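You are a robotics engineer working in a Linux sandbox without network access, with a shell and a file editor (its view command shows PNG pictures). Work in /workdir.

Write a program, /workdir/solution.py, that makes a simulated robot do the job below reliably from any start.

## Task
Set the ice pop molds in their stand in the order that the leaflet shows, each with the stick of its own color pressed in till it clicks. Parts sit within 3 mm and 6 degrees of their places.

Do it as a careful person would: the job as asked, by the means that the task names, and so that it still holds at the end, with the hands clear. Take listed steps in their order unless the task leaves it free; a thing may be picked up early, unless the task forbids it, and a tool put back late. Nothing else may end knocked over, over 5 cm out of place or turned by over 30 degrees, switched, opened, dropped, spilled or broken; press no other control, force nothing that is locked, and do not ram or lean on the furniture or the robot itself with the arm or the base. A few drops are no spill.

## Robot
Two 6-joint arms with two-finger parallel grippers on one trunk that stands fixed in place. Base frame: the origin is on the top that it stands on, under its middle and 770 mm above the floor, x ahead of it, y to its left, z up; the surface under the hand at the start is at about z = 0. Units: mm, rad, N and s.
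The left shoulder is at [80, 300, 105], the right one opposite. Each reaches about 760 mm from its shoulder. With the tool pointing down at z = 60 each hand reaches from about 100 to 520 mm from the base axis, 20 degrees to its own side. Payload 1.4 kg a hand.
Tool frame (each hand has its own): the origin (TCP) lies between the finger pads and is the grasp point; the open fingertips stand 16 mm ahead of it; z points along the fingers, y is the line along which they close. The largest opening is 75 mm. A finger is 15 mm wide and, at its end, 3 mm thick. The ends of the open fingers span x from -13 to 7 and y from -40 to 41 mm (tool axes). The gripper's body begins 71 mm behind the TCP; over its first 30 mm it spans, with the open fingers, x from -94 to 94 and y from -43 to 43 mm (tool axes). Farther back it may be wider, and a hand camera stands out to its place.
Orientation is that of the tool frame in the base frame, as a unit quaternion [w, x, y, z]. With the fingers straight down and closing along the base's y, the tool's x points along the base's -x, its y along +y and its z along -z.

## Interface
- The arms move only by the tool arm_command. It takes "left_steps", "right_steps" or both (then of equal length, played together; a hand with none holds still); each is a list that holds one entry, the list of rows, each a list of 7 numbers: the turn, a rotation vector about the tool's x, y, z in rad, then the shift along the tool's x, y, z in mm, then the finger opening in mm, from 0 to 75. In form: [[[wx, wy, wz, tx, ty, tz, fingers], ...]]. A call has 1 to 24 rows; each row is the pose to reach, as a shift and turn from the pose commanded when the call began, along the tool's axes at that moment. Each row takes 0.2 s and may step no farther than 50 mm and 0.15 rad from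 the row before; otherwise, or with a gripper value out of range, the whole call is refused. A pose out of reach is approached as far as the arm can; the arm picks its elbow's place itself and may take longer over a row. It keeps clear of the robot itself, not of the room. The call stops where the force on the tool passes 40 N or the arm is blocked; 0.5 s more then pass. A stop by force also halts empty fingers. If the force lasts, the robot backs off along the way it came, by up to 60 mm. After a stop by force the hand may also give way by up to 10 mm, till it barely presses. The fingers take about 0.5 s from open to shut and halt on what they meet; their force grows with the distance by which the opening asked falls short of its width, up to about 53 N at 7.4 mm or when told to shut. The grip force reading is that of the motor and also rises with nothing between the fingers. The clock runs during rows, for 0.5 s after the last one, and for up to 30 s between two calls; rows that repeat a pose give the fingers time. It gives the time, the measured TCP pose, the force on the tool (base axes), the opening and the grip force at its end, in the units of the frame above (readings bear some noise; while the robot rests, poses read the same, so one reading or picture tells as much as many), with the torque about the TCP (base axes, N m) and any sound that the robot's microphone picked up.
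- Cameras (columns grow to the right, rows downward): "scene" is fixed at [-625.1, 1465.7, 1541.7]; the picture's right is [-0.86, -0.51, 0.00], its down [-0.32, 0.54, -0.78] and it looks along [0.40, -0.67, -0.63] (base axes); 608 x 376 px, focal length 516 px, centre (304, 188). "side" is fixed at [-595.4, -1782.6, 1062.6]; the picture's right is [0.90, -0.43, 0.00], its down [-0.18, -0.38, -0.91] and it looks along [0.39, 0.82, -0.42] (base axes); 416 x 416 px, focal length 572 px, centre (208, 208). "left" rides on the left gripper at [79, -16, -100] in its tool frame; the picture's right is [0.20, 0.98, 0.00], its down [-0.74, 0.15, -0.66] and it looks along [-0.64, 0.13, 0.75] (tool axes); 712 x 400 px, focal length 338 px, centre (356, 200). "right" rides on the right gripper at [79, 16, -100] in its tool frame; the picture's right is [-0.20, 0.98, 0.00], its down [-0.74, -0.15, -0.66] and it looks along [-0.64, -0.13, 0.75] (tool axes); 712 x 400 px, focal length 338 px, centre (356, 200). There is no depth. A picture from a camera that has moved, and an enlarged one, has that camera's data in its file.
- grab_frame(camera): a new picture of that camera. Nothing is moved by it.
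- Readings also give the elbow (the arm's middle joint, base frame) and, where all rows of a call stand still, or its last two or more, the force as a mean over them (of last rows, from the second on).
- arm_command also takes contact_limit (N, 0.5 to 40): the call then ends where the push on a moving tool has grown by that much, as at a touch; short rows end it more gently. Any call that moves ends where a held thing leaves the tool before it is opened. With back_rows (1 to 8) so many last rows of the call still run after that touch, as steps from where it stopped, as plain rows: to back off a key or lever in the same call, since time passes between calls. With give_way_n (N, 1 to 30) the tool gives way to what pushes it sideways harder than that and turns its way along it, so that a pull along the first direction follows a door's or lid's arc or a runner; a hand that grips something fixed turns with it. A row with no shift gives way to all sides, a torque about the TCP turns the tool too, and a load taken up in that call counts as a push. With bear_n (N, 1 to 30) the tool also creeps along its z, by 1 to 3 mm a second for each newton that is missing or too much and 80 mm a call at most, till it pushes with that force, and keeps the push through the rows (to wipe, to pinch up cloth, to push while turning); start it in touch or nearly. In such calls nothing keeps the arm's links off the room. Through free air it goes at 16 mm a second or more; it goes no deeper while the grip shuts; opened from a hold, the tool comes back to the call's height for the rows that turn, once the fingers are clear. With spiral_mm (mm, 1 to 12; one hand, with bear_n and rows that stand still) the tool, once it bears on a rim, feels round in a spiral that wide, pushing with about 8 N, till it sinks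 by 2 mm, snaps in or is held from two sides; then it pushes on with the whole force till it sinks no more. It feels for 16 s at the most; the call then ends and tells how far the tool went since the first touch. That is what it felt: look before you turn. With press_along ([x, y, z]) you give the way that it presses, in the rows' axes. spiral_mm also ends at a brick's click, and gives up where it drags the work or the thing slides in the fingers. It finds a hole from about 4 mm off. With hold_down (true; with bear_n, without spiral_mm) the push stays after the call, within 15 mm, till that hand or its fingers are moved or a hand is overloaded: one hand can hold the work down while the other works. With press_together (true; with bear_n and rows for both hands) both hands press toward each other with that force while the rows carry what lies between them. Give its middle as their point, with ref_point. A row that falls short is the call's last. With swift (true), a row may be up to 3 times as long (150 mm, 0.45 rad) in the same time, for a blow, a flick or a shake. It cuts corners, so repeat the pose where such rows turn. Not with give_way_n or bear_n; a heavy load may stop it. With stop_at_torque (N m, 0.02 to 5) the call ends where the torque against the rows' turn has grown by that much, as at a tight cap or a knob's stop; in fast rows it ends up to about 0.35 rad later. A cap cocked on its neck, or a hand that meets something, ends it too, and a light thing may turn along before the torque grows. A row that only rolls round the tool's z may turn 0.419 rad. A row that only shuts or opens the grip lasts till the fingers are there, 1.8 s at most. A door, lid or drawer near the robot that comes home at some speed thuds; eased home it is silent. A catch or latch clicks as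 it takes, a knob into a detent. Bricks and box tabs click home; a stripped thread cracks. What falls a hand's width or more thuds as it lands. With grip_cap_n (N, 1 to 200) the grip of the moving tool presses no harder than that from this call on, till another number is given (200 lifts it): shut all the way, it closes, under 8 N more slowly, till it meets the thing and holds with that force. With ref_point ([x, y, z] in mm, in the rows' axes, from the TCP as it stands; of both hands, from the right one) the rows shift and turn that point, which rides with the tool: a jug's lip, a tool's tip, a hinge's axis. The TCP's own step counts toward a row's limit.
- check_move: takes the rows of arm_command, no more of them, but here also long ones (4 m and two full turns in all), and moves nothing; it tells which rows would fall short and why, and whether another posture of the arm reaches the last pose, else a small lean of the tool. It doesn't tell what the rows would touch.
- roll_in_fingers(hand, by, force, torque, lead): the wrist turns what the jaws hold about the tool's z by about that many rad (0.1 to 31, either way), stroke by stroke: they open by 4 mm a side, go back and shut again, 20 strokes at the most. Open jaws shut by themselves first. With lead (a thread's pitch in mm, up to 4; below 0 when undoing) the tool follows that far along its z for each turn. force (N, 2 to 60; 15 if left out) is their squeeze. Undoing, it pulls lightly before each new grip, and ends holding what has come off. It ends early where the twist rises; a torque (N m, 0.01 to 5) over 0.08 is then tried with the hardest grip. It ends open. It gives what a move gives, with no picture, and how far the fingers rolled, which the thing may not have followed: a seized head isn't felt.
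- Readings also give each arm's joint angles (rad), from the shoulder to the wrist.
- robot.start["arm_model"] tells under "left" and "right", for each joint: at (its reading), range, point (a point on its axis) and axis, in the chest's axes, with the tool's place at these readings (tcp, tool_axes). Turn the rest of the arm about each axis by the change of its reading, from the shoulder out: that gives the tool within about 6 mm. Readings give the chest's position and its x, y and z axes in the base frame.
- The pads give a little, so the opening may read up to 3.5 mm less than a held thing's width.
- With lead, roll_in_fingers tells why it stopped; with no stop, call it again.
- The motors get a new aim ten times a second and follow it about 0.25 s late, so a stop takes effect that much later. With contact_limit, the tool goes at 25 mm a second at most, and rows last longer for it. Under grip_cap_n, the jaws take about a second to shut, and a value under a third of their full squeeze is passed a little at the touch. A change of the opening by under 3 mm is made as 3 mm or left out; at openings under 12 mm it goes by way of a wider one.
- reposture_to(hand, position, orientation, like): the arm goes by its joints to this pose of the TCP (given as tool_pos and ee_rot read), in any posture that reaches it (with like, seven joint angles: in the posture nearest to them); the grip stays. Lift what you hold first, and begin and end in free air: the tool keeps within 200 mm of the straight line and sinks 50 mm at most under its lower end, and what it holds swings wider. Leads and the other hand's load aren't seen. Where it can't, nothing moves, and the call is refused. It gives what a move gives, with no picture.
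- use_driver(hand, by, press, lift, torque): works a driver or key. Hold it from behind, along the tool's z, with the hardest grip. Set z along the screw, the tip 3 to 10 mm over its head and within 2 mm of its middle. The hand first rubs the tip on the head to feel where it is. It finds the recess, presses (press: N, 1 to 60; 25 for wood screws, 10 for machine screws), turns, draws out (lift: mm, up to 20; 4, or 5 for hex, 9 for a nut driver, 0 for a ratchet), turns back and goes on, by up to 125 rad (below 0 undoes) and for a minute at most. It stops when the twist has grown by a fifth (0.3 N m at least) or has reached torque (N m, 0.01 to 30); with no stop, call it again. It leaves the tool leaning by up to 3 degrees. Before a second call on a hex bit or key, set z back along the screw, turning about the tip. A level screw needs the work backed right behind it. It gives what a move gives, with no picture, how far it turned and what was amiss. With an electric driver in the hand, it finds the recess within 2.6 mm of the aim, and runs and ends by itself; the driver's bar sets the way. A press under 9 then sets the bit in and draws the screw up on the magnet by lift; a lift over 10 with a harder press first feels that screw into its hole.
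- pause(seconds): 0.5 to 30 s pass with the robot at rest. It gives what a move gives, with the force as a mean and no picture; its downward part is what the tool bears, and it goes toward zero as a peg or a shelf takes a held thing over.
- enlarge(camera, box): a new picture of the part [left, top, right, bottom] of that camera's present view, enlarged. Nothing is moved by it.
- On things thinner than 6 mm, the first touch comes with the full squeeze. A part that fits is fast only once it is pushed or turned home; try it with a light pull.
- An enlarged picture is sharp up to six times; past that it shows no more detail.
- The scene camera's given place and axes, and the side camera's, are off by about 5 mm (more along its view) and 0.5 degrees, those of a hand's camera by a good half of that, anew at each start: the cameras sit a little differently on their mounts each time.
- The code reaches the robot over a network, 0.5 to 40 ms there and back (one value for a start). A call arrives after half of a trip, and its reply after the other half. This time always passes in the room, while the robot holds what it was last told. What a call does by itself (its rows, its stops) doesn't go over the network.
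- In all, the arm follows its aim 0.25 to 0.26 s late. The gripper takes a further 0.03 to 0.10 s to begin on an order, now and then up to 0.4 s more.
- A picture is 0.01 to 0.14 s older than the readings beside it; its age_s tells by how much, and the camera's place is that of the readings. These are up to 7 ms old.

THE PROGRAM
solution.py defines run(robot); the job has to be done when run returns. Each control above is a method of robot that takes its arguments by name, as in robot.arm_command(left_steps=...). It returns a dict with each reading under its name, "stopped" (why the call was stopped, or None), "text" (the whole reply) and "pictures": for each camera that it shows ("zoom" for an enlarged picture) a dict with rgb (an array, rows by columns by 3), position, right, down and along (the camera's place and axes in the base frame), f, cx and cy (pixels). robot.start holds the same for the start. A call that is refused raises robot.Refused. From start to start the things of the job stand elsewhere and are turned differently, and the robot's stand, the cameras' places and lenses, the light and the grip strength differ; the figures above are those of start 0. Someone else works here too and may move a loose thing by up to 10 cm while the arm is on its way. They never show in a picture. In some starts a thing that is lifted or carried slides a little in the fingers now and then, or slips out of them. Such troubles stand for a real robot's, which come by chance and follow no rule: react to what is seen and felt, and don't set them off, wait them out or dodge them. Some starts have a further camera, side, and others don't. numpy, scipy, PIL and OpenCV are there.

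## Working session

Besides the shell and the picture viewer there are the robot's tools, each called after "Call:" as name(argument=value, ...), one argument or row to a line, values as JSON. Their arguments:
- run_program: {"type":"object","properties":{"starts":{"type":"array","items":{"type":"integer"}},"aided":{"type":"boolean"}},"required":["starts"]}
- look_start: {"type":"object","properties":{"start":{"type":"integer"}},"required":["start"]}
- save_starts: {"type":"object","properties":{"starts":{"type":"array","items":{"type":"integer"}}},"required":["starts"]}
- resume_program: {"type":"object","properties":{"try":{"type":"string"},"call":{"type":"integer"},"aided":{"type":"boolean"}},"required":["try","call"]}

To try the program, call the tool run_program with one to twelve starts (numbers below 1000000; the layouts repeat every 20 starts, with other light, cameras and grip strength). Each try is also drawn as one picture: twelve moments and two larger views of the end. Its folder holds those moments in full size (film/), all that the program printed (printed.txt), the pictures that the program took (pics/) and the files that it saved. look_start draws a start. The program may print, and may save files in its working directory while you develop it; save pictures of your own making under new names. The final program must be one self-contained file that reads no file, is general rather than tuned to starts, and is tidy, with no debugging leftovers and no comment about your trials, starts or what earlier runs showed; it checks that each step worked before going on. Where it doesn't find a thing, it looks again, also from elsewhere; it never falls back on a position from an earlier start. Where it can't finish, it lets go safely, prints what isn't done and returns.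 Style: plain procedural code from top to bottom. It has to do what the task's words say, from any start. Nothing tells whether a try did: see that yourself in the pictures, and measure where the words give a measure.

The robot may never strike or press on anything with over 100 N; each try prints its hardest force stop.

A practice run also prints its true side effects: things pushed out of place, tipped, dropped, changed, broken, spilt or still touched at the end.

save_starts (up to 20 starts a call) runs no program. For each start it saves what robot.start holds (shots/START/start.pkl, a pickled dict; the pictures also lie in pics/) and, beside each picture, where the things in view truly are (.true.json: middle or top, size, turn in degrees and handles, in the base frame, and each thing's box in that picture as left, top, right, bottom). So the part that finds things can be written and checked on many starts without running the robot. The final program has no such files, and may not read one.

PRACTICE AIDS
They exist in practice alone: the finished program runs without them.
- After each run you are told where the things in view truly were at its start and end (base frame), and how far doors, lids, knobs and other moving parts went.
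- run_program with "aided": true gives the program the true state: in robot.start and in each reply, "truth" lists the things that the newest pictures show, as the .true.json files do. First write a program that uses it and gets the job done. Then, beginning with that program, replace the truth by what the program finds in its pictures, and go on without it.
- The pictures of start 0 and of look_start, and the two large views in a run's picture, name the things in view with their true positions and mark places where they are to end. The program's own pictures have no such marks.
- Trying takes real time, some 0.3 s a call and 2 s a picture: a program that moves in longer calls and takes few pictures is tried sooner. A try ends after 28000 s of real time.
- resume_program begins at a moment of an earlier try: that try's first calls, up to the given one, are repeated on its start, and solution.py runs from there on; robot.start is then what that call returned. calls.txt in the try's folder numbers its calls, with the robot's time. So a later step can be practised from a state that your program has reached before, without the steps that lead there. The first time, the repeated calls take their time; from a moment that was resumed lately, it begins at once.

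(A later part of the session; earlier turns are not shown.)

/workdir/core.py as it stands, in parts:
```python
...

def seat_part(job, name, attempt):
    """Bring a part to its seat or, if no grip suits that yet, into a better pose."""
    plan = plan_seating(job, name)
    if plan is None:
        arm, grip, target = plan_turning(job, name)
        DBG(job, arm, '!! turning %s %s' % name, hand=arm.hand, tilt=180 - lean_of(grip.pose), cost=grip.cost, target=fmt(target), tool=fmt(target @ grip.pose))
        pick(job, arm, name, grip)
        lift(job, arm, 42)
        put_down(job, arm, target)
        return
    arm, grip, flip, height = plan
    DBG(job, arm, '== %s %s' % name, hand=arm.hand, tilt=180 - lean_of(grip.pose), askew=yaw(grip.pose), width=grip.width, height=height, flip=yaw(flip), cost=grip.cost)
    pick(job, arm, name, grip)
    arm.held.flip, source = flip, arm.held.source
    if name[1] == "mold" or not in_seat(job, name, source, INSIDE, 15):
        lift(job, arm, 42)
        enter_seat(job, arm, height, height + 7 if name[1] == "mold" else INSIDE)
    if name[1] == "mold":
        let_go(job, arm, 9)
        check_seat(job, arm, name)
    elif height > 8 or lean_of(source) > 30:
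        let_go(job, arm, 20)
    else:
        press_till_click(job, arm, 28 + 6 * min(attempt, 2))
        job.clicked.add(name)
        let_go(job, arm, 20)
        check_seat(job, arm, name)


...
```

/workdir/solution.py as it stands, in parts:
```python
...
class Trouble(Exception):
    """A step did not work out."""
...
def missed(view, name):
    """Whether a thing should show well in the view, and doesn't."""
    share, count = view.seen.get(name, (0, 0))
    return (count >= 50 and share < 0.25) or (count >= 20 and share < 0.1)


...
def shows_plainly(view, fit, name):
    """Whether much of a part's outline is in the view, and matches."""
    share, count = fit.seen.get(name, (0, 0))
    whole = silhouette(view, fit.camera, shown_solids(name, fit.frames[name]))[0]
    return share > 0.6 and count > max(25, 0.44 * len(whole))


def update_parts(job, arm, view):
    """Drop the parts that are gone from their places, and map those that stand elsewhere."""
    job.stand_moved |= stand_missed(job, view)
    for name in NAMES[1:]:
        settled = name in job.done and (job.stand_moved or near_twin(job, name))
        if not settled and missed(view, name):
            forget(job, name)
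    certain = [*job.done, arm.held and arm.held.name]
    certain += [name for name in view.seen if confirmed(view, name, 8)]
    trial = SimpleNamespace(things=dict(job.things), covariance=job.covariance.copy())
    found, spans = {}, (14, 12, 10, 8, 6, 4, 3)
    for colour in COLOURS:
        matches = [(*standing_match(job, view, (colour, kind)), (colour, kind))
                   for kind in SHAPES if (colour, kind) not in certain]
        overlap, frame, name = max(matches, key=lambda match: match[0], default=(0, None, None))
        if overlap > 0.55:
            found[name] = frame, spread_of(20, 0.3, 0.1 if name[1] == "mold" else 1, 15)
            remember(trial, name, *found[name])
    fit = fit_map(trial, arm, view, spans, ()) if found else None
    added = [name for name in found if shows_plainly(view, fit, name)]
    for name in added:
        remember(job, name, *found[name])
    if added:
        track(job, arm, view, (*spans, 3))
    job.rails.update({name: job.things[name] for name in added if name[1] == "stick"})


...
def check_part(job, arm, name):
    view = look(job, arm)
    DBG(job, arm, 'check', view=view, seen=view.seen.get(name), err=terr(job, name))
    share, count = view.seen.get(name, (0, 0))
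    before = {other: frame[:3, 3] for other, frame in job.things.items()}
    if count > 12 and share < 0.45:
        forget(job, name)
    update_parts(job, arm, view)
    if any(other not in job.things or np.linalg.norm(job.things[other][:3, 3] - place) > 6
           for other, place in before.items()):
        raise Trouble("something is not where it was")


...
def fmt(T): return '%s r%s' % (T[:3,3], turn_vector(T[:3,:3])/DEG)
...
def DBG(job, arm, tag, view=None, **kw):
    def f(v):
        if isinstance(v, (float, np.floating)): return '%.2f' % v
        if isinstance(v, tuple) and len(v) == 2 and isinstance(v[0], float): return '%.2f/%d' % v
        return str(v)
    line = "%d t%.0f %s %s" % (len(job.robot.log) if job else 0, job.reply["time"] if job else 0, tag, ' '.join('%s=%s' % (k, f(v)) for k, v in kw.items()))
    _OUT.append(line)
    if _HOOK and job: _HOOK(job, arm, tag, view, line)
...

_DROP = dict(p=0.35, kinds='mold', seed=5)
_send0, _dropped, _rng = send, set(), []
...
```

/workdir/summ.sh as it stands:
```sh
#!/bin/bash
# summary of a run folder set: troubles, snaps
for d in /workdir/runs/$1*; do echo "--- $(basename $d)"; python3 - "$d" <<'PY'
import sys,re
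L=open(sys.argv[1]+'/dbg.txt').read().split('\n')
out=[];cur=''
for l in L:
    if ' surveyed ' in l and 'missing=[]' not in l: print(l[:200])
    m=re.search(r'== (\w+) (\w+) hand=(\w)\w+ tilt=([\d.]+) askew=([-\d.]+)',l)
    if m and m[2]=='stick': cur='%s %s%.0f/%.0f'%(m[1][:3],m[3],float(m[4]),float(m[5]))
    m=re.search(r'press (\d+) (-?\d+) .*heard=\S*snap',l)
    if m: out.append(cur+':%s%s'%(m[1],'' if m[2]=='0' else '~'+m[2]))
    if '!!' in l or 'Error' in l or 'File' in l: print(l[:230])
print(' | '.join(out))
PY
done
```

Call:
run_program(
  starts=[0,3,5,7,9],
  aided=true,
)

```text
start 0: the program ran to its end; ended at 436 s after 660 calls; force stops 0; side effects: none; picture: runs/039_start0/film.png
truly, at the start (base frame, mm): red ice pop mold middle [315.0, 230.0, 53.0], turned -90.0 degrees; orange ice pop mold middle [237.0, 380.0, 53.0], turned -90.0 degrees; yellow ice pop mold middle [393.0, 305.0, 53.0], turned -90.0 degrees; green ice pop mold middle [237.0, 230.0, 53.0], turned -90.0 degrees; teal ice pop mold middle [315.0, 380.0, 53.0], turned -90.0 degrees; blue ice pop mold middle [393.0, 230.0, 53.0], turned -90.0 degrees; purple ice pop mold middle [237.0, 305.0, 53.0], turned -90.0 degrees; pink ice pop mold middle [393.0, 380.0, 53.0], turned -90.0 degrees; red ice pop stick middle [237.0, -360.0, 66.0], turned -90.0 degrees; orange ice pop stick middle [392.0, -285.0, 66.0], turned -90.0 degrees; yellow ice pop stick middle [316.0, -210.0, 66.0], turned -90.0 degrees; green ice pop stick middle [392.0, -360.0, 66.0], turned -90.0 degrees; teal ice pop stick middle [236.0, -210.0, 66.0], turned -90.0 degrees; blue ice pop stick middle [316.0, -360.0, 66.0], turned -90.0 degrees; purple ice pop stick middle [392.0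, -210.0, 66.0], turned -90.0 degrees; pink ice pop stick middle [237.0, -285.0, 66.0], turned -90.0 degrees
truly, at the end (base frame, mm): red ice pop mold middle [356.0, 109.0, 61.0], turned 90.0 degrees; orange ice pop mold middle [356.0, 42.0, 61.0], turned -90.0 degrees; yellow ice pop mold middle [355.0, -23.0, 61.0], turned -90.0 degrees; green ice pop mold middle [355.0, -89.0, 61.0], turned -91.0 degrees; teal ice pop mold middle [295.0, 109.0, 61.0], turned -90.0 degrees; blue ice pop mold middle [295.0, 43.0, 61.0], turned -90.0 degrees; purple ice pop mold middle [295.0, -23.0, 61.0], turned -90.0 degrees; pink ice pop mold middle [296.0, -89.0, 61.0], turned -90.0 degrees; red ice pop stick middle [237.0, -360.0, 66.0], turned -90.0 degrees; orange ice pop stick middle [392.0, -285.0, 66.0], turned -90.0 degrees; yellow ice pop stick middle [316.0, -210.0, 66.0], turned -90.0 degrees; green ice pop stick middle [392.0, -360.0, 66.0], turned -90.0 degrees; teal ice pop stick middle [236.0, -210.0, 66.0], turned -90.0 degrees; blue ice pop stick middle [316.0, -360.0, 66.0], turned -90.0 degrees; purple ice pop stick middle [392.0, -210.0, 66.0], turned -90.0 degrees; pink ice pop stick middle [237.0, -285.0, 66.0], turned -90.0 degrees
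Not done: red stick, orange stick, yellow stick, green stick, teal stick, blue stick, purple stick, pink stick

start 3: the program ran to its end; ended at 2324 s after 5691 calls; force stops 0; side effects: none; picture: runs/039_start3/film.png
truly, at the start (base frame, mm): red ice pop mold middle [315.0, 230.0, 53.0], turned -90.0 degrees; orange ice pop mold middle [237.0, 380.0, 53.0], turned -90.0 degrees; yellow ice pop mold middle [393.0, 305.0, 53.0], turned -90.0 degrees; green ice pop mold middle [237.0, 230.0, 53.0], turned -90.0 degrees; teal ice pop mold middle [315.0, 380.0, 53.0], turned -90.0 degrees; blue ice pop mold middle [393.0, 230.0, 53.0], turned -90.0 degrees; purple ice pop mold middle [237.0, 305.0, 53.0], turned -90.0 degrees; pink ice pop mold middle [393.0, 380.0, 53.0], turned -90.0 degrees; red ice pop stick middle [237.0, -360.0, 66.0], turned -90.0 degrees; orange ice pop stick middle [393.0, -285.0, 66.0], turned -90.0 degrees; yellow ice pop stick middle [316.0, -210.0, 66.0], turned -90.0 degrees; green ice pop stick middle [392.0, -360.0, 66.0], turned -90.0 degrees; teal ice pop stick middle [236.0, -210.0, 66.0], turned -90.0 degrees; blue ice pop stick middle [316.0, -360.0, 66.0], turned -90.0 degrees; purple ice pop stick middle [392.0, -210.0, 66.0], turned -90.0 degrees; pink ice pop stick middle [237.0, -285.0, 66.0], turned -90.0 degrees
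truly, at the end (base frame, mm): red ice pop mold middle [355.0, 109.0, 61.0], turned -90.0 degrees; orange ice pop mold middle [355.0, 43.0, 61.0], turned -90.0 degrees; yellow ice pop mold middle [355.0, -23.0, 61.0], turned -90.0 degrees; green ice pop mold middle [355.0, -89.0, 61.0], turned -91.0 degrees; teal ice pop mold middle [272.0, 205.0, 53.0], turned -91.0 degrees; blue ice pop mold middle [295.0, 44.0, 61.0], turned -90.0 degrees; purple ice pop mold middle [295.0, -23.0, 61.0], turned -90.0 degrees; pink ice pop mold middle [295.0, -89.0, 61.0], turned -90.0 degrees; red ice pop stick middle [237.0, -360.0, 66.0], turned -90.0 degrees; orange ice pop stick middle [394.0, -285.0, 66.0], turned -90.0 degrees; yellow ice pop stick middle [316.0, -210.0, 66.0], turned -90.0 degrees; green ice pop stick middle [392.0, -360.0, 66.0], turned -90.0 degrees; teal ice pop stick middle [236.0, -210.0, 66.0], turned -90.0 degrees; blue ice pop stick middle [316.0, -360.0, 66.0], turned -90.0 degrees; purple ice pop stick middle [392.0, -210.0, 66.0], turned -90.0 degrees; pink ice pop stick middle [237.0, -285.0, 66.0], turned -90.0 degrees
Not done: teal mold, red stick, orange stick, yellow stick, green stick, teal stick, blue stick, purple stick, pink stick

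start 5: the program ran to its end; ended at 968 s after 1076 calls; force stops 0; side effects: none; picture: runs/039_start5/film.png
truly, at the start (base frame, mm): red ice pop mold middle [315.0, 230.0, 53.0], turned -90.0 degrees; orange ice pop mold middle [237.0, 380.0, 53.0], turned -90.0 degrees; yellow ice pop mold middle [393.0, 305.0, 53.0], turned -90.0 degrees; green ice pop mold middle [237.0, 230.0, 53.0], turned -90.0 degrees; teal ice pop mold middle [315.0, 380.0, 53.0], turned -90.0 degrees; blue ice pop mold middle [393.0, 230.0, 53.0], turned -90.0 degrees; purple ice pop mold middle [237.0, 305.0, 53.0], turned -90.0 degrees; pink ice pop mold middle [393.0, 380.0, 53.0], turned -90.0 degrees; red ice pop stick middle [237.0, -360.0, 66.0], turned -90.0 degrees; orange ice pop stick middle [392.0, -284.0, 66.0], turned -90.0 degrees; yellow ice pop stick middle [316.0, -210.0, 66.0], turned -90.0 degrees; green ice pop stick middle [392.0, -360.0, 66.0], turned -90.0 degrees; teal ice pop stick middle [236.0, -210.0, 66.0], turned -90.0 degrees; blue ice pop stick middle [316.0, -360.0, 66.0], turned -90.0 degrees; purple ice pop stick middle [392.0, -210.0, 66.0], turned -90.0 degrees; pink ice pop stick middle [237.0, -285.0, 66.0], turned -90.0 degrees
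truly, at the end (base frame, mm): red ice pop mold middle [355.0, 109.0, 61.0], turned -91.0 degrees; orange ice pop mold middle [355.0, 43.0, 61.0], turned -89.0 degrees; yellow ice pop mold middle [355.0, -24.0, 61.0], turned -90.0 degrees; green ice pop mold middle [355.0, -89.0, 61.0], turned -89.0 degrees; teal ice pop mold middle [295.0, 109.0, 61.0], turned -91.0 degrees; blue ice pop mold middle [295.0, 44.0, 61.0], turned -89.0 degrees; purple ice pop mold middle [295.0, -23.0, 61.0], turned -90.0 degrees; pink ice pop mold middle [294.0, -89.0, 61.0], turned -90.0 degrees; red ice pop stick middle [237.0, -360.0, 66.0], turned -90.0 degrees; orange ice pop stick middle [394.0, -285.0, 66.0], turned -90.0 degrees; yellow ice pop stick middle [316.0, -210.0, 66.0], turned -90.0 degrees; green ice pop stick middle [392.0, -360.0, 66.0], turned -90.0 degrees; teal ice pop stick middle [236.0, -210.0, 66.0], turned -90.0 degrees; blue ice pop stick middle [316.0, -360.0, 66.0], turned -90.0 degrees; purple ice pop stick middle [392.0, -210.0, 66.0], turned -90.0 degrees; pink ice pop stick middle [237.0, -285.0, 66.0], turned -90.0 degrees
Not done: red stick, orange stick, yellow stick, green stick, teal stick, blue stick, purple stick, pink stick

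start 7: the program ran to its end; ended at 258 s after 212 calls; force stops 0; side effects: none; picture: runs/039_start7/film.png
truly, at the start (base frame, mm): red ice pop mold middle [315.0, 230.0, 53.0], turned -90.0 degrees; orange ice pop mold middle [237.0, 380.0, 53.0], turned -90.0 degrees; yellow ice pop mold middle [393.0, 305.0, 53.0], turned -90.0 degrees; green ice pop mold middle [237.0, 230.0, 53.0], turned -90.0 degrees; teal ice pop mold middle [315.0, 380.0, 53.0], turned -90.0 degrees; blue ice pop mold middle [393.0, 230.0, 53.0], turned -90.0 degrees; purple ice pop mold middle [237.0, 305.0, 53.0], turned -90.0 degrees; pink ice pop mold middle [393.0, 380.0, 53.0], turned -90.0 degrees; red ice pop stick middle [237.0, -360.0, 66.0], turned -90.0 degrees; orange ice pop stick middle [394.0, -285.0, 66.0], turned -90.0 degrees; yellow ice pop stick middle [316.0, -210.0, 66.0], turned -90.0 degrees; green ice pop stick middle [392.0, -360.0, 66.0], turned -90.0 degrees; teal ice pop stick middle [236.0, -210.0, 66.0], turned -90.0 degrees; blue ice pop stick middle [316.0, -360.0, 66.0], turned -90.0 degrees; purple ice pop stick middle [392.0, -210.0, 66.0], turned -90.0 degrees; pink ice pop stick middle [237.0, -285.0, 66.0], turned -90.0 degrees
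truly, at the end (base frame, mm): red ice pop mold middle [355.0, 110.0, 61.0], turned -90.0 degrees; orange ice pop mold middle [355.0, 43.0, 61.0], turned -90.0 degrees; yellow ice pop mold middle [355.0, -23.0, 61.0], turned -90.0 degrees; green ice pop mold middle [354.0, -89.0, 61.0], turned -90.0 degrees; teal ice pop mold middle [295.0, 109.0, 61.0], turned -90.0 degrees; blue ice pop mold middle [295.0, 42.0, 61.0], turned -91.0 degrees; purple ice pop mold middle [295.0, -24.0, 61.0], turned -90.0 degrees; pink ice pop mold middle [294.0, -89.0, 61.0], turned -90.0 degrees; red ice pop stick middle [237.0, -360.0, 66.0], turned -90.0 degrees; orange ice pop stick middle [394.0, -285.0, 66.0], turned -90.0 degrees; yellow ice pop stick middle [316.0, -210.0, 66.0], turned -90.0 degrees; green ice pop stick middle [392.0, -360.0, 66.0], turned -90.0 degrees; teal ice pop stick middle [236.0, -210.0, 66.0], turned -90.0 degrees; blue ice pop stick middle [316.0, -360.0, 66.0], turned -90.0 degrees; purple ice pop stick middle [392.0, -210.0, 66.0], turned -90.0 degrees; pink ice pop stick middle [237.0, -285.0, 66.0], turned -90.0 degrees
Not done: red stick, orange stick, yellow stick, green stick, teal stick, blue stick, purple stick, pink stick

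start 9: the program ran to its end; ended at 1105 s after 5626 calls; force stops 0; side effects: none; picture: runs/039_start9/film.png
truly, at the start (base frame, mm): red ice pop mold middle [315.0, 230.0, 53.0], turned -90.0 degrees; orange ice pop mold middle [237.0, 380.0, 53.0], turned -90.0 degrees; yellow ice pop mold middle [393.0, 305.0, 53.0], turned -90.0 degrees; green ice pop mold middle [237.0, 230.0, 53.0], turned -90.0 degrees; teal ice pop mold middle [315.0, 380.0, 53.0], turned -90.0 degrees; blue ice pop mold middle [393.0, 230.0, 53.0], turned -90.0 degrees; purple ice pop mold middle [237.0, 305.0, 53.0], turned -90.0 degrees; pink ice pop mold middle [393.0, 380.0, 53.0], turned -90.0 degrees; red ice pop stick middle [237.0, -360.0, 66.0], turned -90.0 degrees; orange ice pop stick middle [393.0, -285.0, 66.0], turned -90.0 degrees; yellow ice pop stick middle [316.0, -210.0, 66.0], turned -90.0 degrees; green ice pop stick middle [392.0, -360.0, 66.0], turned -90.0 degrees; teal ice pop stick middle [236.0, -210.0, 66.0], turned -90.0 degrees; blue ice pop stick middle [316.0, -360.0, 66.0], turned -90.0 degrees; purple ice pop stick middle [392.0, -210.0, 66.0], turned -90.0 degrees; pink ice pop stick middle [237.0, -285.0, 66.0], turned -90.0 degrees
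truly, at the end (base frame, mm): red ice pop mold middle [355.0, 109.0, 61.0], turned -90.0 degrees; orange ice pop mold middle [355.0, 43.0, 61.0], turned -90.0 degrees; yellow ice pop mold middle [355.0, -23.0, 61.0], turned 90.0 degrees; green ice pop mold middle [356.0, -89.0, 61.0], turned -90.0 degrees; teal ice pop mold middle [295.0, 108.0, 61.0], turned -90.0 degrees; blue ice pop mold middle [295.0, 43.0, 61.0], turned -90.0 degrees; purple ice pop mold middle [295.0, -23.0, 61.0], turned -89.0 degrees; pink ice pop mold middle [295.0, -89.0, 61.0], turned -90.0 degrees; red ice pop stick middle [237.0, -360.0, 66.0], turned -90.0 degrees; orange ice pop stick middle [393.0, -285.0, 66.0], turned -90.0 degrees; yellow ice pop stick middle [316.0, -210.0, 66.0], turned -90.0 degrees; green ice pop stick middle [394.0, -360.0, 66.0], turned -90.0 degrees; teal ice pop stick middle [238.0, -210.0, 66.0], turned -90.0 degrees; blue ice pop stick middle [316.0, -360.0, 66.0], turned -90.0 degrees; purple ice pop stick middle [394.0, -210.0, 66.0], turned -90.0 degrees; pink ice pop stick middle [237.0, -285.0, 66.0], turned -90.0 degrees
Not done: red stick, orange stick, yellow stick, green stick, teal stick, blue stick, purple stick, pink stick
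```

```bash
cd /workdir; ./summ.sh 039 | sed 's/stop=None //; s/seat_part //' | grep -v 'slipped out' | cut -c1-200
```

```text
--- 039_start0
99 t125 !! DROP red mold k=8 n=9 at=[310.3, 110.4, 207.9] truth=([293.0, 47.0, 107.0], 8.0, 86, [90.0, 125.0])
446 t157 !! turning red mold hand=right tilt=40.00 cost=90.00 target=[190.  166.8  24.2] r[ 106.1   28.4 -113.8] tool=[189.  166.2  27.6] r[-34.9 130.2  14.8]
518 t275 !! DROP pink mold k=15 n=21 at=[266.9, 8.2, 210.8] truth=([154.0, 24.0, 12.0], 170.0, 86, [-5.0, 30.0])
623 t393 !! DROP teal mold k=6 n=14 at=[276.8, 236.5, 200.4] truth=([293.0, 285.0, 53.0], -91.0, 0, [9.0, 97.0])

--- 039_start3
58 t85 !! DROP yellow mold k=15 n=16 at=[304.0, -2.2, 202.3] truth=([161.0, -42.0, 17.0], -71.0, 80, [-5.0, 40.0])
1452 t118 !! (('yellow', 'mold'),): no grip suits it truth=([161.0, -42.0, 17.0], -71.0, 80, [-5.0, 40.0])
1526 t360 !! DROP purple mold k=6 n=16 at=[239.5, 172.5, 200.8] truth=([239.0, 146.0, 31.0], -91.0, 85, [3.0, 59.0])
3741 t400 !! turning purple mold hand=left tilt=130.00 cost=540 target=[317.6 332.5  34.3] r[ 28.1 105.  114.6] tool=[278.7 265.2  31.9] r[-69.2 119.8  28.7]
4077 t684 !! turning purple mold hand=left tilt=100.00 cost=150.00 target=[217.6 332.2  34.3] r[  28.1 -105.  -114.6] tool=[220.2 327.6  41. ] r[ -83.3 -144.3  -11. ]
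4110 t762 !! (('purple', 'mold'),): there is no free way truth=([232.0, 289.0, 72.0], 91.0, 85, [43.0, 101.0])
4116 t771 !! get_clear : a pose is out of reach truth=()
4135 t799 !! (('purple', 'mold'),): there is no free way truth=([234.0, 288.0, 72.0], 116.0, 85, [44.0, 99.0])
4142 t809 !! get_clear : a pose is out of reach truth=()
4160 t836 !! (('purple', 'mold'),): there is no free way truth=([235.0, 291.0, 72.0], 116.0, 85, [44.0, 100.0])
4167 t846 !! get_clear : a pose is out of reach truth=()
4187 t875 !! (('purple', 'mold'),): there is no free way truth=([236.0, 292.0, 71.0], 115.0, 85, [42.0, 99.0])
4194 t884 !! get_clear : a pose is out of reach truth=()
4215 t914 !! (('purple', 'mold'),): there is no free way truth=([234.0, 290.0, 71.0], 115.0, 85, [43.0, 100.0])
4225 t926 !! get_clear : a pose is out of reach truth=()
4272 t985 !! DROP teal mold k=9 n=14 at=[260.9, 159.4, 203.7] truth=([272.0, 205.0, 53.0], -91.0, 0, [9.0, 97.0])
4296 t1013 !! (('teal', 'mold'),): something is not where it was truth=([272.0, 205.0, 53.0], -91.0, 0, [9.0, 97.0])
4305 t1020 !! (('teal', 'mold'),): something is not where it was truth=([272.0, 205.0, 53.0], -91.0, 0, [9.0, 97.0])
4392 t1119 !! (('teal', 'mold'),): something is not where it was truth=([272.0, 205.0, 53.0], -91.0, 0, [9.0, 97.0])
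4401 t1126 !! (('teal', 'mold'),): something is not where it was truth=([272.0, 205.0, 53.0], -91.0, 0, [9.0, 97.0])
4488 t1226 !! (('teal', 'mold'),): something is not where it was truth=([272.0, 205.0, 53.0], -91.0, 0, [9.0, 97.0])
4497 t1233 !! (('teal', 'mold'),): something is not where it was truth=([272.0, 205.0, 53.0], -91.0, 0, [9.0, 97.0])
4584 t1332 !! (('teal', 'mold'),): something is not where it was truth=([272.0, 205.0, 53.0], -91.0, 0, [9.0, 97.0])
4849 t1339 !! turning yellow mold hand=left tilt=100.00 cost=80 target=[364.2 337.9  24.2] r[-66.3  66.3  71.1] tool=[364.2 329.7  30.2] r[-119.8  119.8   14.7]
5000 t1559 !! (('teal', 'mold'),): something is not where it was truth=([272.0, 205.0, 53.0], -91.0, 0, [9.0, 97.0])
5009 t1566 !! (('teal', 'mold'),): something is not where it was truth=([272.0, 205.0, 53.0], -91.0, 0, [9.0, 97.0])
5096 t1664 !! (('teal', 'mold'),): something is not where it was truth=([272.0, 205.0, 53.0], -91.0, 0, [9.0, 97.0])
5105 t1671 !! (('teal', 'mold'),): something is not where it was truth=([272.0, 205.0, 53.0], -91.0, 0, [9.0, 97.0])
5192 t1770 !! (('teal', 'mold'),): something is not where it was truth=([272.0, 205.0, 53.0], -91.0, 0, [9.0, 97.0])
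5201 t1777 !! (('teal', 'mold'),): something is not where it was truth=([272.0, 205.0, 53.0], -91.0, 0, [9.0, 97.0])
5288 t1876 !! (('teal', 'mold'),): something is not where it was truth=([272.0, 205.0, 53.0], -91.0, 0, [9.0, 97.0])
5297 t1883 !! (('teal', 'mold'),): something is not where it was truth=([272.0, 205.0, 53.0], -91.0, 0, [9.0, 97.0])
5390 t1992 !! (('teal', 'mold'),): something is not where it was truth=([272.0, 205.0, 53.0], -91.0, 0, [9.0, 97.0])
5399 t1999 !! (('teal', 'mold'),): something is not where it was truth=([272.0, 205.0, 53.0], -91.0, 0, [9.0, 97.0])
5486 t2099 !! (('teal', 'mold'),): something is not where it was truth=([272.0, 205.0, 53.0], -91.0, 0, [9.0, 97.0])
5495 t2106 !! (('teal', 'mold'),): something is not where it was truth=([272.0, 205.0, 53.0], -91.0, 0, [9.0, 97.0])
5582 t2206 !! (('teal', 'mold'),): something is not where it was truth=([272.0, 205.0, 53.0], -91.0, 0, [9.0, 97.0])
5591 t2212 !! (('teal', 'mold'),): something is not where it was truth=([272.0, 205.0, 53.0], -91.0, 0, [9.0, 97.0])
5678 t2312 !! (('teal', 'mold'),): something is not where it was truth=([272.0, 205.0, 53.0], -91.0, 0, [9.0, 97.0])
5687 t2318 !! (('teal', 'mold'),): something is not where it was truth=([272.0, 205.0, 53.0], -91.0, 0, [9.0, 97.0])

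--- 039_start5
39 t59 !! DROP green mold k=9 n=16 at=[276.1, 22.0, 209.0] truth=([305.0, 9.0, 107.0], -175.0, 86, [88.0, 126.0])
175 t80 !! turning green mold hand=right tilt=40.00 cost=90.00 target=[213.6 -62.4  97. ] r[0. 0. 0.] tool=[210.2 -62.4  98.3] r[169.1  -0.   61.6]
258 t191 !! DROP orange mold k=12 n=16 at=[298.6, 75.0, 208.6] truth=([291.0, 84.0, 107.0], -31.0, 86, [90.0, 125.0])
436 t398 !! search (('orange', 'mold'),): it can't be found truth=([291.0, 84.0, 107.0], -31.0, 86, [90.0, 125.0])
625 t620 !! search (('orange', 'mold'),): it can't be found truth=([291.0, 84.0, 107.0], -31.0, 86, [90.0, 125.0])
685 t686 !! DROP purple mold k=1 n=16 at=[237.4, 303.6, 200.7] truth=([237.0, 304.0, 53.0], -90.0, 0, [9.0, 97.0])
1027 t889 !! turning orange mold hand=right tilt=50.00 cost=395.00 target=[214.2  -2.5  97. ] r[0. 0. 0.] tool=[209.8  -2.5  62.6] r[163.1  -0.   76.1]

--- 039_start7
98 t126 !! DROP red mold k=2 n=9 at=[312.1, 209.4, 197.2] truth=([316.0, 230.0, 53.0], -90.0, 0, [9.0, 97.0])

--- 039_start9
39 t60 !! DROP green mold k=15 n=16 at=[294.9, -78.7, 210.3] truth=([174.0, -112.0, 19.0], -56.0, 79, [-6.0, 44.0])
1556 t93 !! (('green', 'mold'),): no grip suits it truth=([174.0, -112.0, 19.0], -56.0, 79, [-6.0, 44.0])
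1569 t258 !! DROP yellow mold k=10 n=16 at=[321.3, 51.0, 216.7] truth=([451.0, 79.0, 21.0], -5.0, 85, [-1.0, 44.0])
2850 t287 !! (('yellow', 'mold'),): no grip suits it truth=([451.0, 79.0, 21.0], -5.0, 85, [-1.0, 44.0])
2863 t432 !! DROP orange mold k=9 n=16 at=[287.8, 143.7, 215.4] truth=([277.0, 206.0, 53.0], -90.0, 0, [9.0, 97.0])
2929 t506 !! DROP pink mold k=17 n=21 at=[246.7, -50.4, 212.2] truth=([275.0, 6.0, 139.0], -90.0, 0, [95.0, 183.0])
3464 t618 !! turning green mold hand=right tilt=120.00 cost=400 target=[234.  207.1  24.2] r[-44.7  77.4  47.9] tool=[211.5 168.   26.3] r[-74.5 129.   22.8]
3467 t667 !! (('green', 'mold'),): the hand was stopped truth=([174.0, -112.0, 19.0], -56.0, 79, [-6.0, 44.0])
3935 t688 !! turning green mold hand=left tilt=80.00 cost=410.00 target=[234.  207.   24.2] r[-44.7  77.4  47.9] tool=[215.2 174.4  28.2] r[153.1  88.4  -8. ]
4360 t799 !! turning yellow mold hand=left tilt=100.00 cost=380 target=[322.3 253.9  24.2] r[-106.1  -28.4 -113.8] tool=[285.  232.3  27.8] r[-43.1 160.7   5.3]
4364 t840 !! (('yellow', 'mold'),): the hand was stopped truth=([451.0, 79.0, 21.0], -5.0, 85, [-1.0, 44.0])
4774 t860 !! turning yellow mold hand=right tilt=50.00 cost=295.00 target=[186.8 159.3  24.2] r[ 106.1   28.4 -113.8] tool=[185.  158.2  33.5] r[-37.5 139.8  12.2]
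4777 t901 !! (('yellow', 'mold'),): the hand was stopped truth=([451.0, 79.0, 21.0], -5.0, 85, [-1.0, 44.0])
5172 t928 !! turning yellow mold hand=left tilt=110.00 cost=390 target=[322.4 254.   24.2] r[-106.1  -28.4 -113.8] tool=[284.2 231.9  27.2] r[-40.5 151.3   8.6]
5176 t969 !! (('yellow', 'mold'),): the hand was stopped truth=([450.0, 79.0, 21.0], -5.0, 86, [1.0, 42.0])
5573 t989 !! turning yellow mold hand=left tilt=110.00 cost=425.00 target=[234.3 207.   24.2] r[-44.7  77.4  47.9] tool=[213.6 171.2  28.4] r[-143.1  -82.6  -30.4]
```

```bash
cd /workdir && awk '$1>=4272 && $1<=4402' runs/039_start3/dbg.txt | grep -v 'rival\| search \| close ' | cut -c1-230; echo; awk '$1>=4070 && $1<=4145' runs/039_start3/dbg.txt | grep -v 'rival\| search \| close '| cut -c1-230;  awk '$1>=4225 && $1<=4262' runs/039_start3/dbg.txt | grep -v 'rival\| search \| close '| cut -c1-230
```

```text
4272 t985 !! DROP teal mold k=9 n=14 at=[260.9, 159.4, 203.7] truth=([272.0, 205.0, 53.0], -91.0, 0, [9.0, 97.0])
4273 t986 !! seat_part (('teal', 'mold'),): it slipped out of the fingers stop=None truth=([272.0, 205.0, 53.0], -91.0, 0, [9.0, 97.0])
4283 t998 free share=0.55 overlap=0.45 views=2 pose=[510.1  97.9  75.6] r[ 16.8 -70.5 -92.6] mid=[540.7  73.1  56. ] lean=63.64 truth=([272.0, 205.0, 53.0], -91.0, 0, [9.0, 97.0])
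4292 t1009 free share=0.99 overlap=0.95 views=3 pose=[282.  207.   97.7] r[ 0.2  0.3 -1.4] mid=[281.8 207.2  53.7] lean=0.36 truth=([272.0, 205.0, 53.0], -91.0, 0, [9.0, 97.0])
4294 t1009 == teal mold hand=left tilt=20.00 askew=0.00 width=49.00 height=8 flip=0.00 cost=0.00
4296 t1013 check seen=1.00/81 err=[8.4 2.  1.5] TRUE ([272.0, 205.0, 53.0], -91.0, 0, [9.0, 97.0])
4296 t1013 !! seat_part (('teal', 'mold'),): something is not where it was stop=None truth=([272.0, 205.0, 53.0], -91.0, 0, [9.0, 97.0])
4301 t1016 == teal mold hand=left tilt=20.00 askew=0.00 width=49.00 height=8 flip=0.00 cost=0.00
4303 t1018 check seen=1.00/82 err=[8.3 2.  1.6] TRUE ([272.0, 205.0, 53.0], -91.0, 0, [9.0, 97.0])
4305 t1020 check seen=0.72/132 err=[8.8 2.  1.1] TRUE ([272.0, 205.0, 53.0], -91.0, 0, [9.0, 97.0])
4305 t1020 !! seat_part (('teal', 'mold'),): something is not where it was stop=None truth=([272.0, 205.0, 53.0], -91.0, 0, [9.0, 97.0])
4335 t1053 free share=0.00 overlap=0.05 views=3 pose=[255.8 571.7   0.4] r[-28.2  63.3  42.2] mid=[223.  535.3 -19.8] lean=67.50 truth=([316.0, -360.0, 66.0], -90.0, 1, [13.0, 119.0])
4344 t1064 free share=0.00 overlap=0.06 views=3 pose=[265.8 539.5  33.2] r[ 6.1 92.4 41. ] mid=[216.8 519.2  33.2] lean=90.00 truth=([316.0, -360.0, 66.0], -90.0, 1, [13.0, 119.0])
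4390 t1117 == teal mold hand=left tilt=20.00 askew=0.00 width=49.00 height=8 flip=0.00 cost=0.00
4392 t1119 check seen=1.00/84 err=[9.2 2.2 1. ] TRUE ([272.0, 205.0, 53.0], -91.0, 0, [9.0, 97.0])
4392 t1119 !! seat_part (('teal', 'mold'),): something is not where it was stop=None truth=([272.0, 205.0, 53.0], -91.0, 0, [9.0, 97.0])
4397 t1123 == teal mold hand=left tilt=20.00 askew=0.00 width=49.00 height=8 flip=0.00 cost=0.00
4399 t1125 check seen=1.00/82 err=[9.1 2.2 1. ] TRUE ([272.0, 205.0, 53.0], -91.0, 0, [9.0, 97.0])
4401 t1126 check seen=0.77/133 err=[9.1 2.1 0.9] TRUE ([272.0, 205.0, 53.0], -91.0, 0, [9.0, 97.0])
4401 t1126 !! seat_part (('teal', 'mold'),): something is not where it was stop=None truth=([272.0, 205.0, 53.0], -91.0, 0, [9.0, 97.0])

4077 t684 !! turning purple mold hand=left tilt=100.00 cost=150.00 target=[217.6 332.2  34.3] r[  28.1 -105.  -114.6] tool=[220.2 327.6  41. ] r[ -83.3 -144.3  -11. ]
4079 t722 check seen=1.00/99 err=[ 9.6  2.5 -0.5] TRUE ([287.0, 291.0, 31.0], 59.0, 85, [3.0, 59.0])
4081 t723 check seen=0.87/101 err=[ 9.7  2.3 -0.9] TRUE ([287.0, 291.0, 31.0], 59.0, 85, [3.0, 59.0])
4091 t736 put aside=0 left=3.14
4102 t749 free share=1.00 overlap=0.87 views=3 pose=[221.5 330.2  33.4] r[  27.6 -107.  -116.1] mid=[242.  291.4  30. ] lean=85.54 truth=([232.0, 289.0, 31.0], 118.0, 85, [3.0, 59.0])
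4104 t749 == purple mold hand=left tilt=40.00 askew=-90.00 width=29.00 height=8 flip=0.00 cost=250.00
4106 t756 check seen=1.00/103 err=[10.3  2.3 -0.8] TRUE ([232.0, 289.0, 31.0], 118.0, 85, [3.0, 59.0])
4108 t758 check seen=0.80/112 err=[10.3  2.4 -0.2] TRUE ([232.0, 289.0, 31.0], 118.0, 85, [3.0, 59.0])
4110 t762 !! seat_part (('purple', 'mold'),): there is no free way stop=None truth=([232.0, 289.0, 72.0], 91.0, 85, [43.0, 101.0])
4114 t768 put aside=0 left=2.48
4116 t771 !! get_clear : a pose is out of reach stop=None truth=()
4126 t786 free share=1.00 overlap=0.90 views=3 pose=[222.2 329.7  33.2] r[  27.  -107.4 -115.7] mid=[242.6 290.8  30.1] lean=85.87 truth=([233.0, 289.0, 31.0], 118.0, 85, [3.0, 59.0])
4128 t786 == purple mold hand=left tilt=40.00 askew=-90.00 width=29.00 height=8 flip=0.00 cost=250.00
4130 t794 check seen=0.99/108 err=[ 9.9  1.8 -0.4] TRUE ([233.0, 289.0, 31.0], 118.0, 85, [3.0, 59.0])
4132 t795 check seen=0.79/113 err=[9.9 1.9 0. ] TRUE ([233.0, 289.0, 31.0], 118.0, 85, [3.0, 59.0])
4135 t799 !! seat_part (('purple', 'mold'),): there is no free way stop=None truth=([234.0, 288.0, 72.0], 116.0, 85, [44.0, 99.0])
4140 t806 put aside=0 left=2.39
4142 t809 !! get_clear : a pose is out of reach stop=None truth=()
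4225 t926 !! get_clear : a pose is out of reach stop=None truth=()
4235 t940 free share=1.00 overlap=0.90 views=3 pose=[225.3 332.8  33.8] r[  26.3 -107.7 -117. ] mid=[244.9 293.6  30.3] lean=85.45 truth=([236.0, 291.0, 31.0], 116.0, 85, [3.0, 59.0])
4237 t940 == blue mold hand=left tilt=20.00 askew=0.00 width=49.00 height=8 flip=0.00 cost=0.00
4239 t945 check seen=1.00/84 err=[ 9.6  3.  -0.3] TRUE ([393.0, 230.0, 53.0], -90.0, 0, [9.0, 97.0])
4241 t947 check seen=0.97/132 err=[ 9.7  3.  -0.4] TRUE ([393.0, 230.0, 53.0], -90.0, 0, [9.0, 97.0])
4248 t956 held tight=1.00 best=1.10 change=[0. 0. 0. 0. 0. 0.]
4248 t956 inhand err=[10.5  1.8 -0. ] TRUE ([250.0, 45.0, 164.0], -90.0, 2, [119.0, 209.0]) stand=0.89/222 mold=None support=0.83
4255 t963 entered h=-13.28 err=[10.6  1.1  0.8] TRUE ([295.0, 45.0, 124.0], -90.0, 0, [80.0, 168.0])
4256 t964 lowered h=9.13 err=[10.6  1.7  0.2] TRUE ([295.0, 44.0, 69.0], -90.0, 0, [25.0, 113.0])
4259 t967 seated seen=0.98/44 err=[11.3  1.7 -0.9] TRUE ([295.0, 44.0, 61.0], -90.0, 0, [17.0, 105.0])
4261 t967 == teal mold hand=left tilt=20.00 askew=0.00 width=49.00 height=8 flip=0.00 cost=0.00
```

```bash
cd /workdir && export OMP_NUM_THREADS=1 OPENBLAS_NUM_THREADS=1 && python3 - <<'E'
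s=open('/workdir/runs/039_start3/solution.py').read()
s=s.replace('''    added = [name for name in found if shows_plainly(view, fit, name)]
''','''    added = [name for name in found if shows_plainly(view, fit, name)]
    for name in added: print(len(job.robot.log), 'ADD', name, fmt(fit.frames[name]), fit.seen[name], 'was', name in job.things and job.things[name][:3,3])
''')
s=s.replace('''        if not settled and missed(view, name):
''','''        if not settled and missed(view, name):
            print(len(job.robot.log), 'MISS', name, view.seen[name], job.things[name][:3,3])
''')
s=s.replace('''        raise Trouble("something is not where it was")''','''        DBG(job, arm, 'changed', view=view)
        raise Trouble("something is not where it was")''')
s=s[:s.index('_DROP = dict')]+s[s.index('_DROP = dict'):]
open('/tmp/s3.py','w').write(s)
E
time SRC=/tmp/s3.py STOP=4306 timeout 560 python3 rep.py 039_start3 'changed' | tail -12 | cut -c1-200
```

```text
14 ADD ('yellow', 'stick') [ 325.  -203.3  119. ] r[ 0.   0.1 -2.1] (np.float64(0.8611111111111112), 36) was False
25 ADD ('green', 'stick') [ 401.3 -353.6  118.9] r[-0.5 -0.1  1.7] (np.float64(0.7301587301587301), 63) was False
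25 ADD ('teal', 'stick') [ 247.  -205.5  119. ] r[ 0.4 -0.4  0.2] (np.float64(0.9259259259259259), 54) was False
25 ADD ('purple', 'stick') [ 400.9 -205.7  119. ] r[-0.2 -0.3 -3. ] (np.float64(0.8974358974358975), 39) was False
25 ADD ('blue', 'stick') [ 327.8 -354.8  119. ] r[0.6 0.6 1.6] (np.float64(0.8833333333333333), 60) was False
25 ADD ('red', 'stick') [ 249.4 -355.2  118.9] r[-0.3 -0.1  0.8] (np.float64(0.890625), 64) was False
25 ADD ('pink', 'stick') [ 248.9 -280.7  119.1] r[-0.1 -0.8 -1.2] (np.float64(0.9473684210526315), 57) was False
27 ADD ('orange', 'stick') [ 405.4 -279.4  119. ] r[0.2 0.3 3.9] (np.float64(0.8679245283018868), 53) was False
4277 ADD ('teal', 'mold') [282.2 206.1  97. ] r[-0.   0.  -2.3] (np.float64(0.8723404255319149), 47) was False
4286 ADD ('teal', 'mold') [282.3 206.7  97.1] r[ 0.   0.  -2.2] (np.float64(0.9714285714285714), 70) was False
4296 ADD ('blue', 'stick') [268.2 372.4 119. ] r[  0.   -0.4 -95. ] (np.float64(0.7547169811320755), 53) was [ 330.2 -356.1  119. ]
4305 MISS ('blue', 'stick') (np.float64(0.0), 36) [267.9 372.3 119. ]
real	5m53.855s
user	5m52.458s
sys	0m0.670s
```

View /workdir/v/a.png

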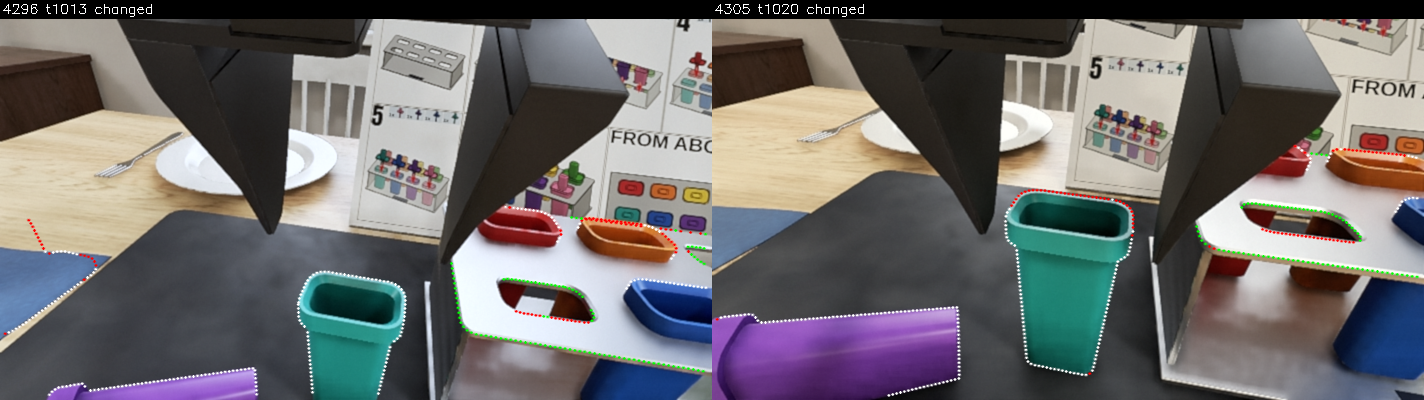

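```bash
cd /workdir && export OMP_NUM_THREADS=1 OPENBLAS_NUM_THREADS=1 && awk '$1>=258 && $1<=320' runs/039_start5/dbg.txt | grep -v ' search ' | cut -c1-190 | head -30; STOP=272 N=4 timeout 560 python3 rep.py 039_start5 '^2[67][0-9] .*close' | tail -3 | cut -c1-200
```

```text
258 t191 !! DROP orange mold k=12 n=16 at=[298.6, 75.0, 208.6] truth=([291.0, 84.0, 107.0], -31.0, 86, [90.0, 125.0])
259 t192 !! seat_part (('orange', 'mold'),): it slipped out of the fingers stop=None truth=([291.0, 84.0, 107.0], -31.0, 86, [90.0, 125.0])
263 t197 close spot=[301.6  71.  208.1]
266 t201 close spot=[301.6  71.  208.1]
269 t204 close spot=[301.6  71.  208.1]
273 t209 close spot=[ 356.9 -206.4   50. ]
276 t213 close spot=[ 356.9 -206.4   50. ]
279 t216 close spot=[ 356.9 -206.4   50. ]
283 t220 close spot=[454.3 302.8  50. ]
286 t225 close spot=[454.3 302.8  50. ]
289 t227 close spot=[454.3 302.8  50. ]
298 t236 close spot=[347.4  47.7  50. ]
301 t240 close spot=[347.4  47.7  50. ]
304 t243 close spot=[347.4  47.7  50. ]
304 t243 hole share=0.04
304 t243 hole share=0.01
304 t243 free share=0.45 overlap=0.34 views=3 pose=[312.9 103.7  64.9] r[ 14.2 126.5  63.4] mid=[285.5  75.1  84. ] lean=115.73 truth=([291.0, 84.0, 107.0], -31.0, 86, [90.0, 125.0])
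304 t243 rival share=0.09 overlap=0.29 lean=87.89
314 t256 close spot=[295.1 -58.9  50. ]
317 t260 close spot=[295.1 -58.9  50. ]
320 t263 close spot=[295.1 -58.9  50. ]
```

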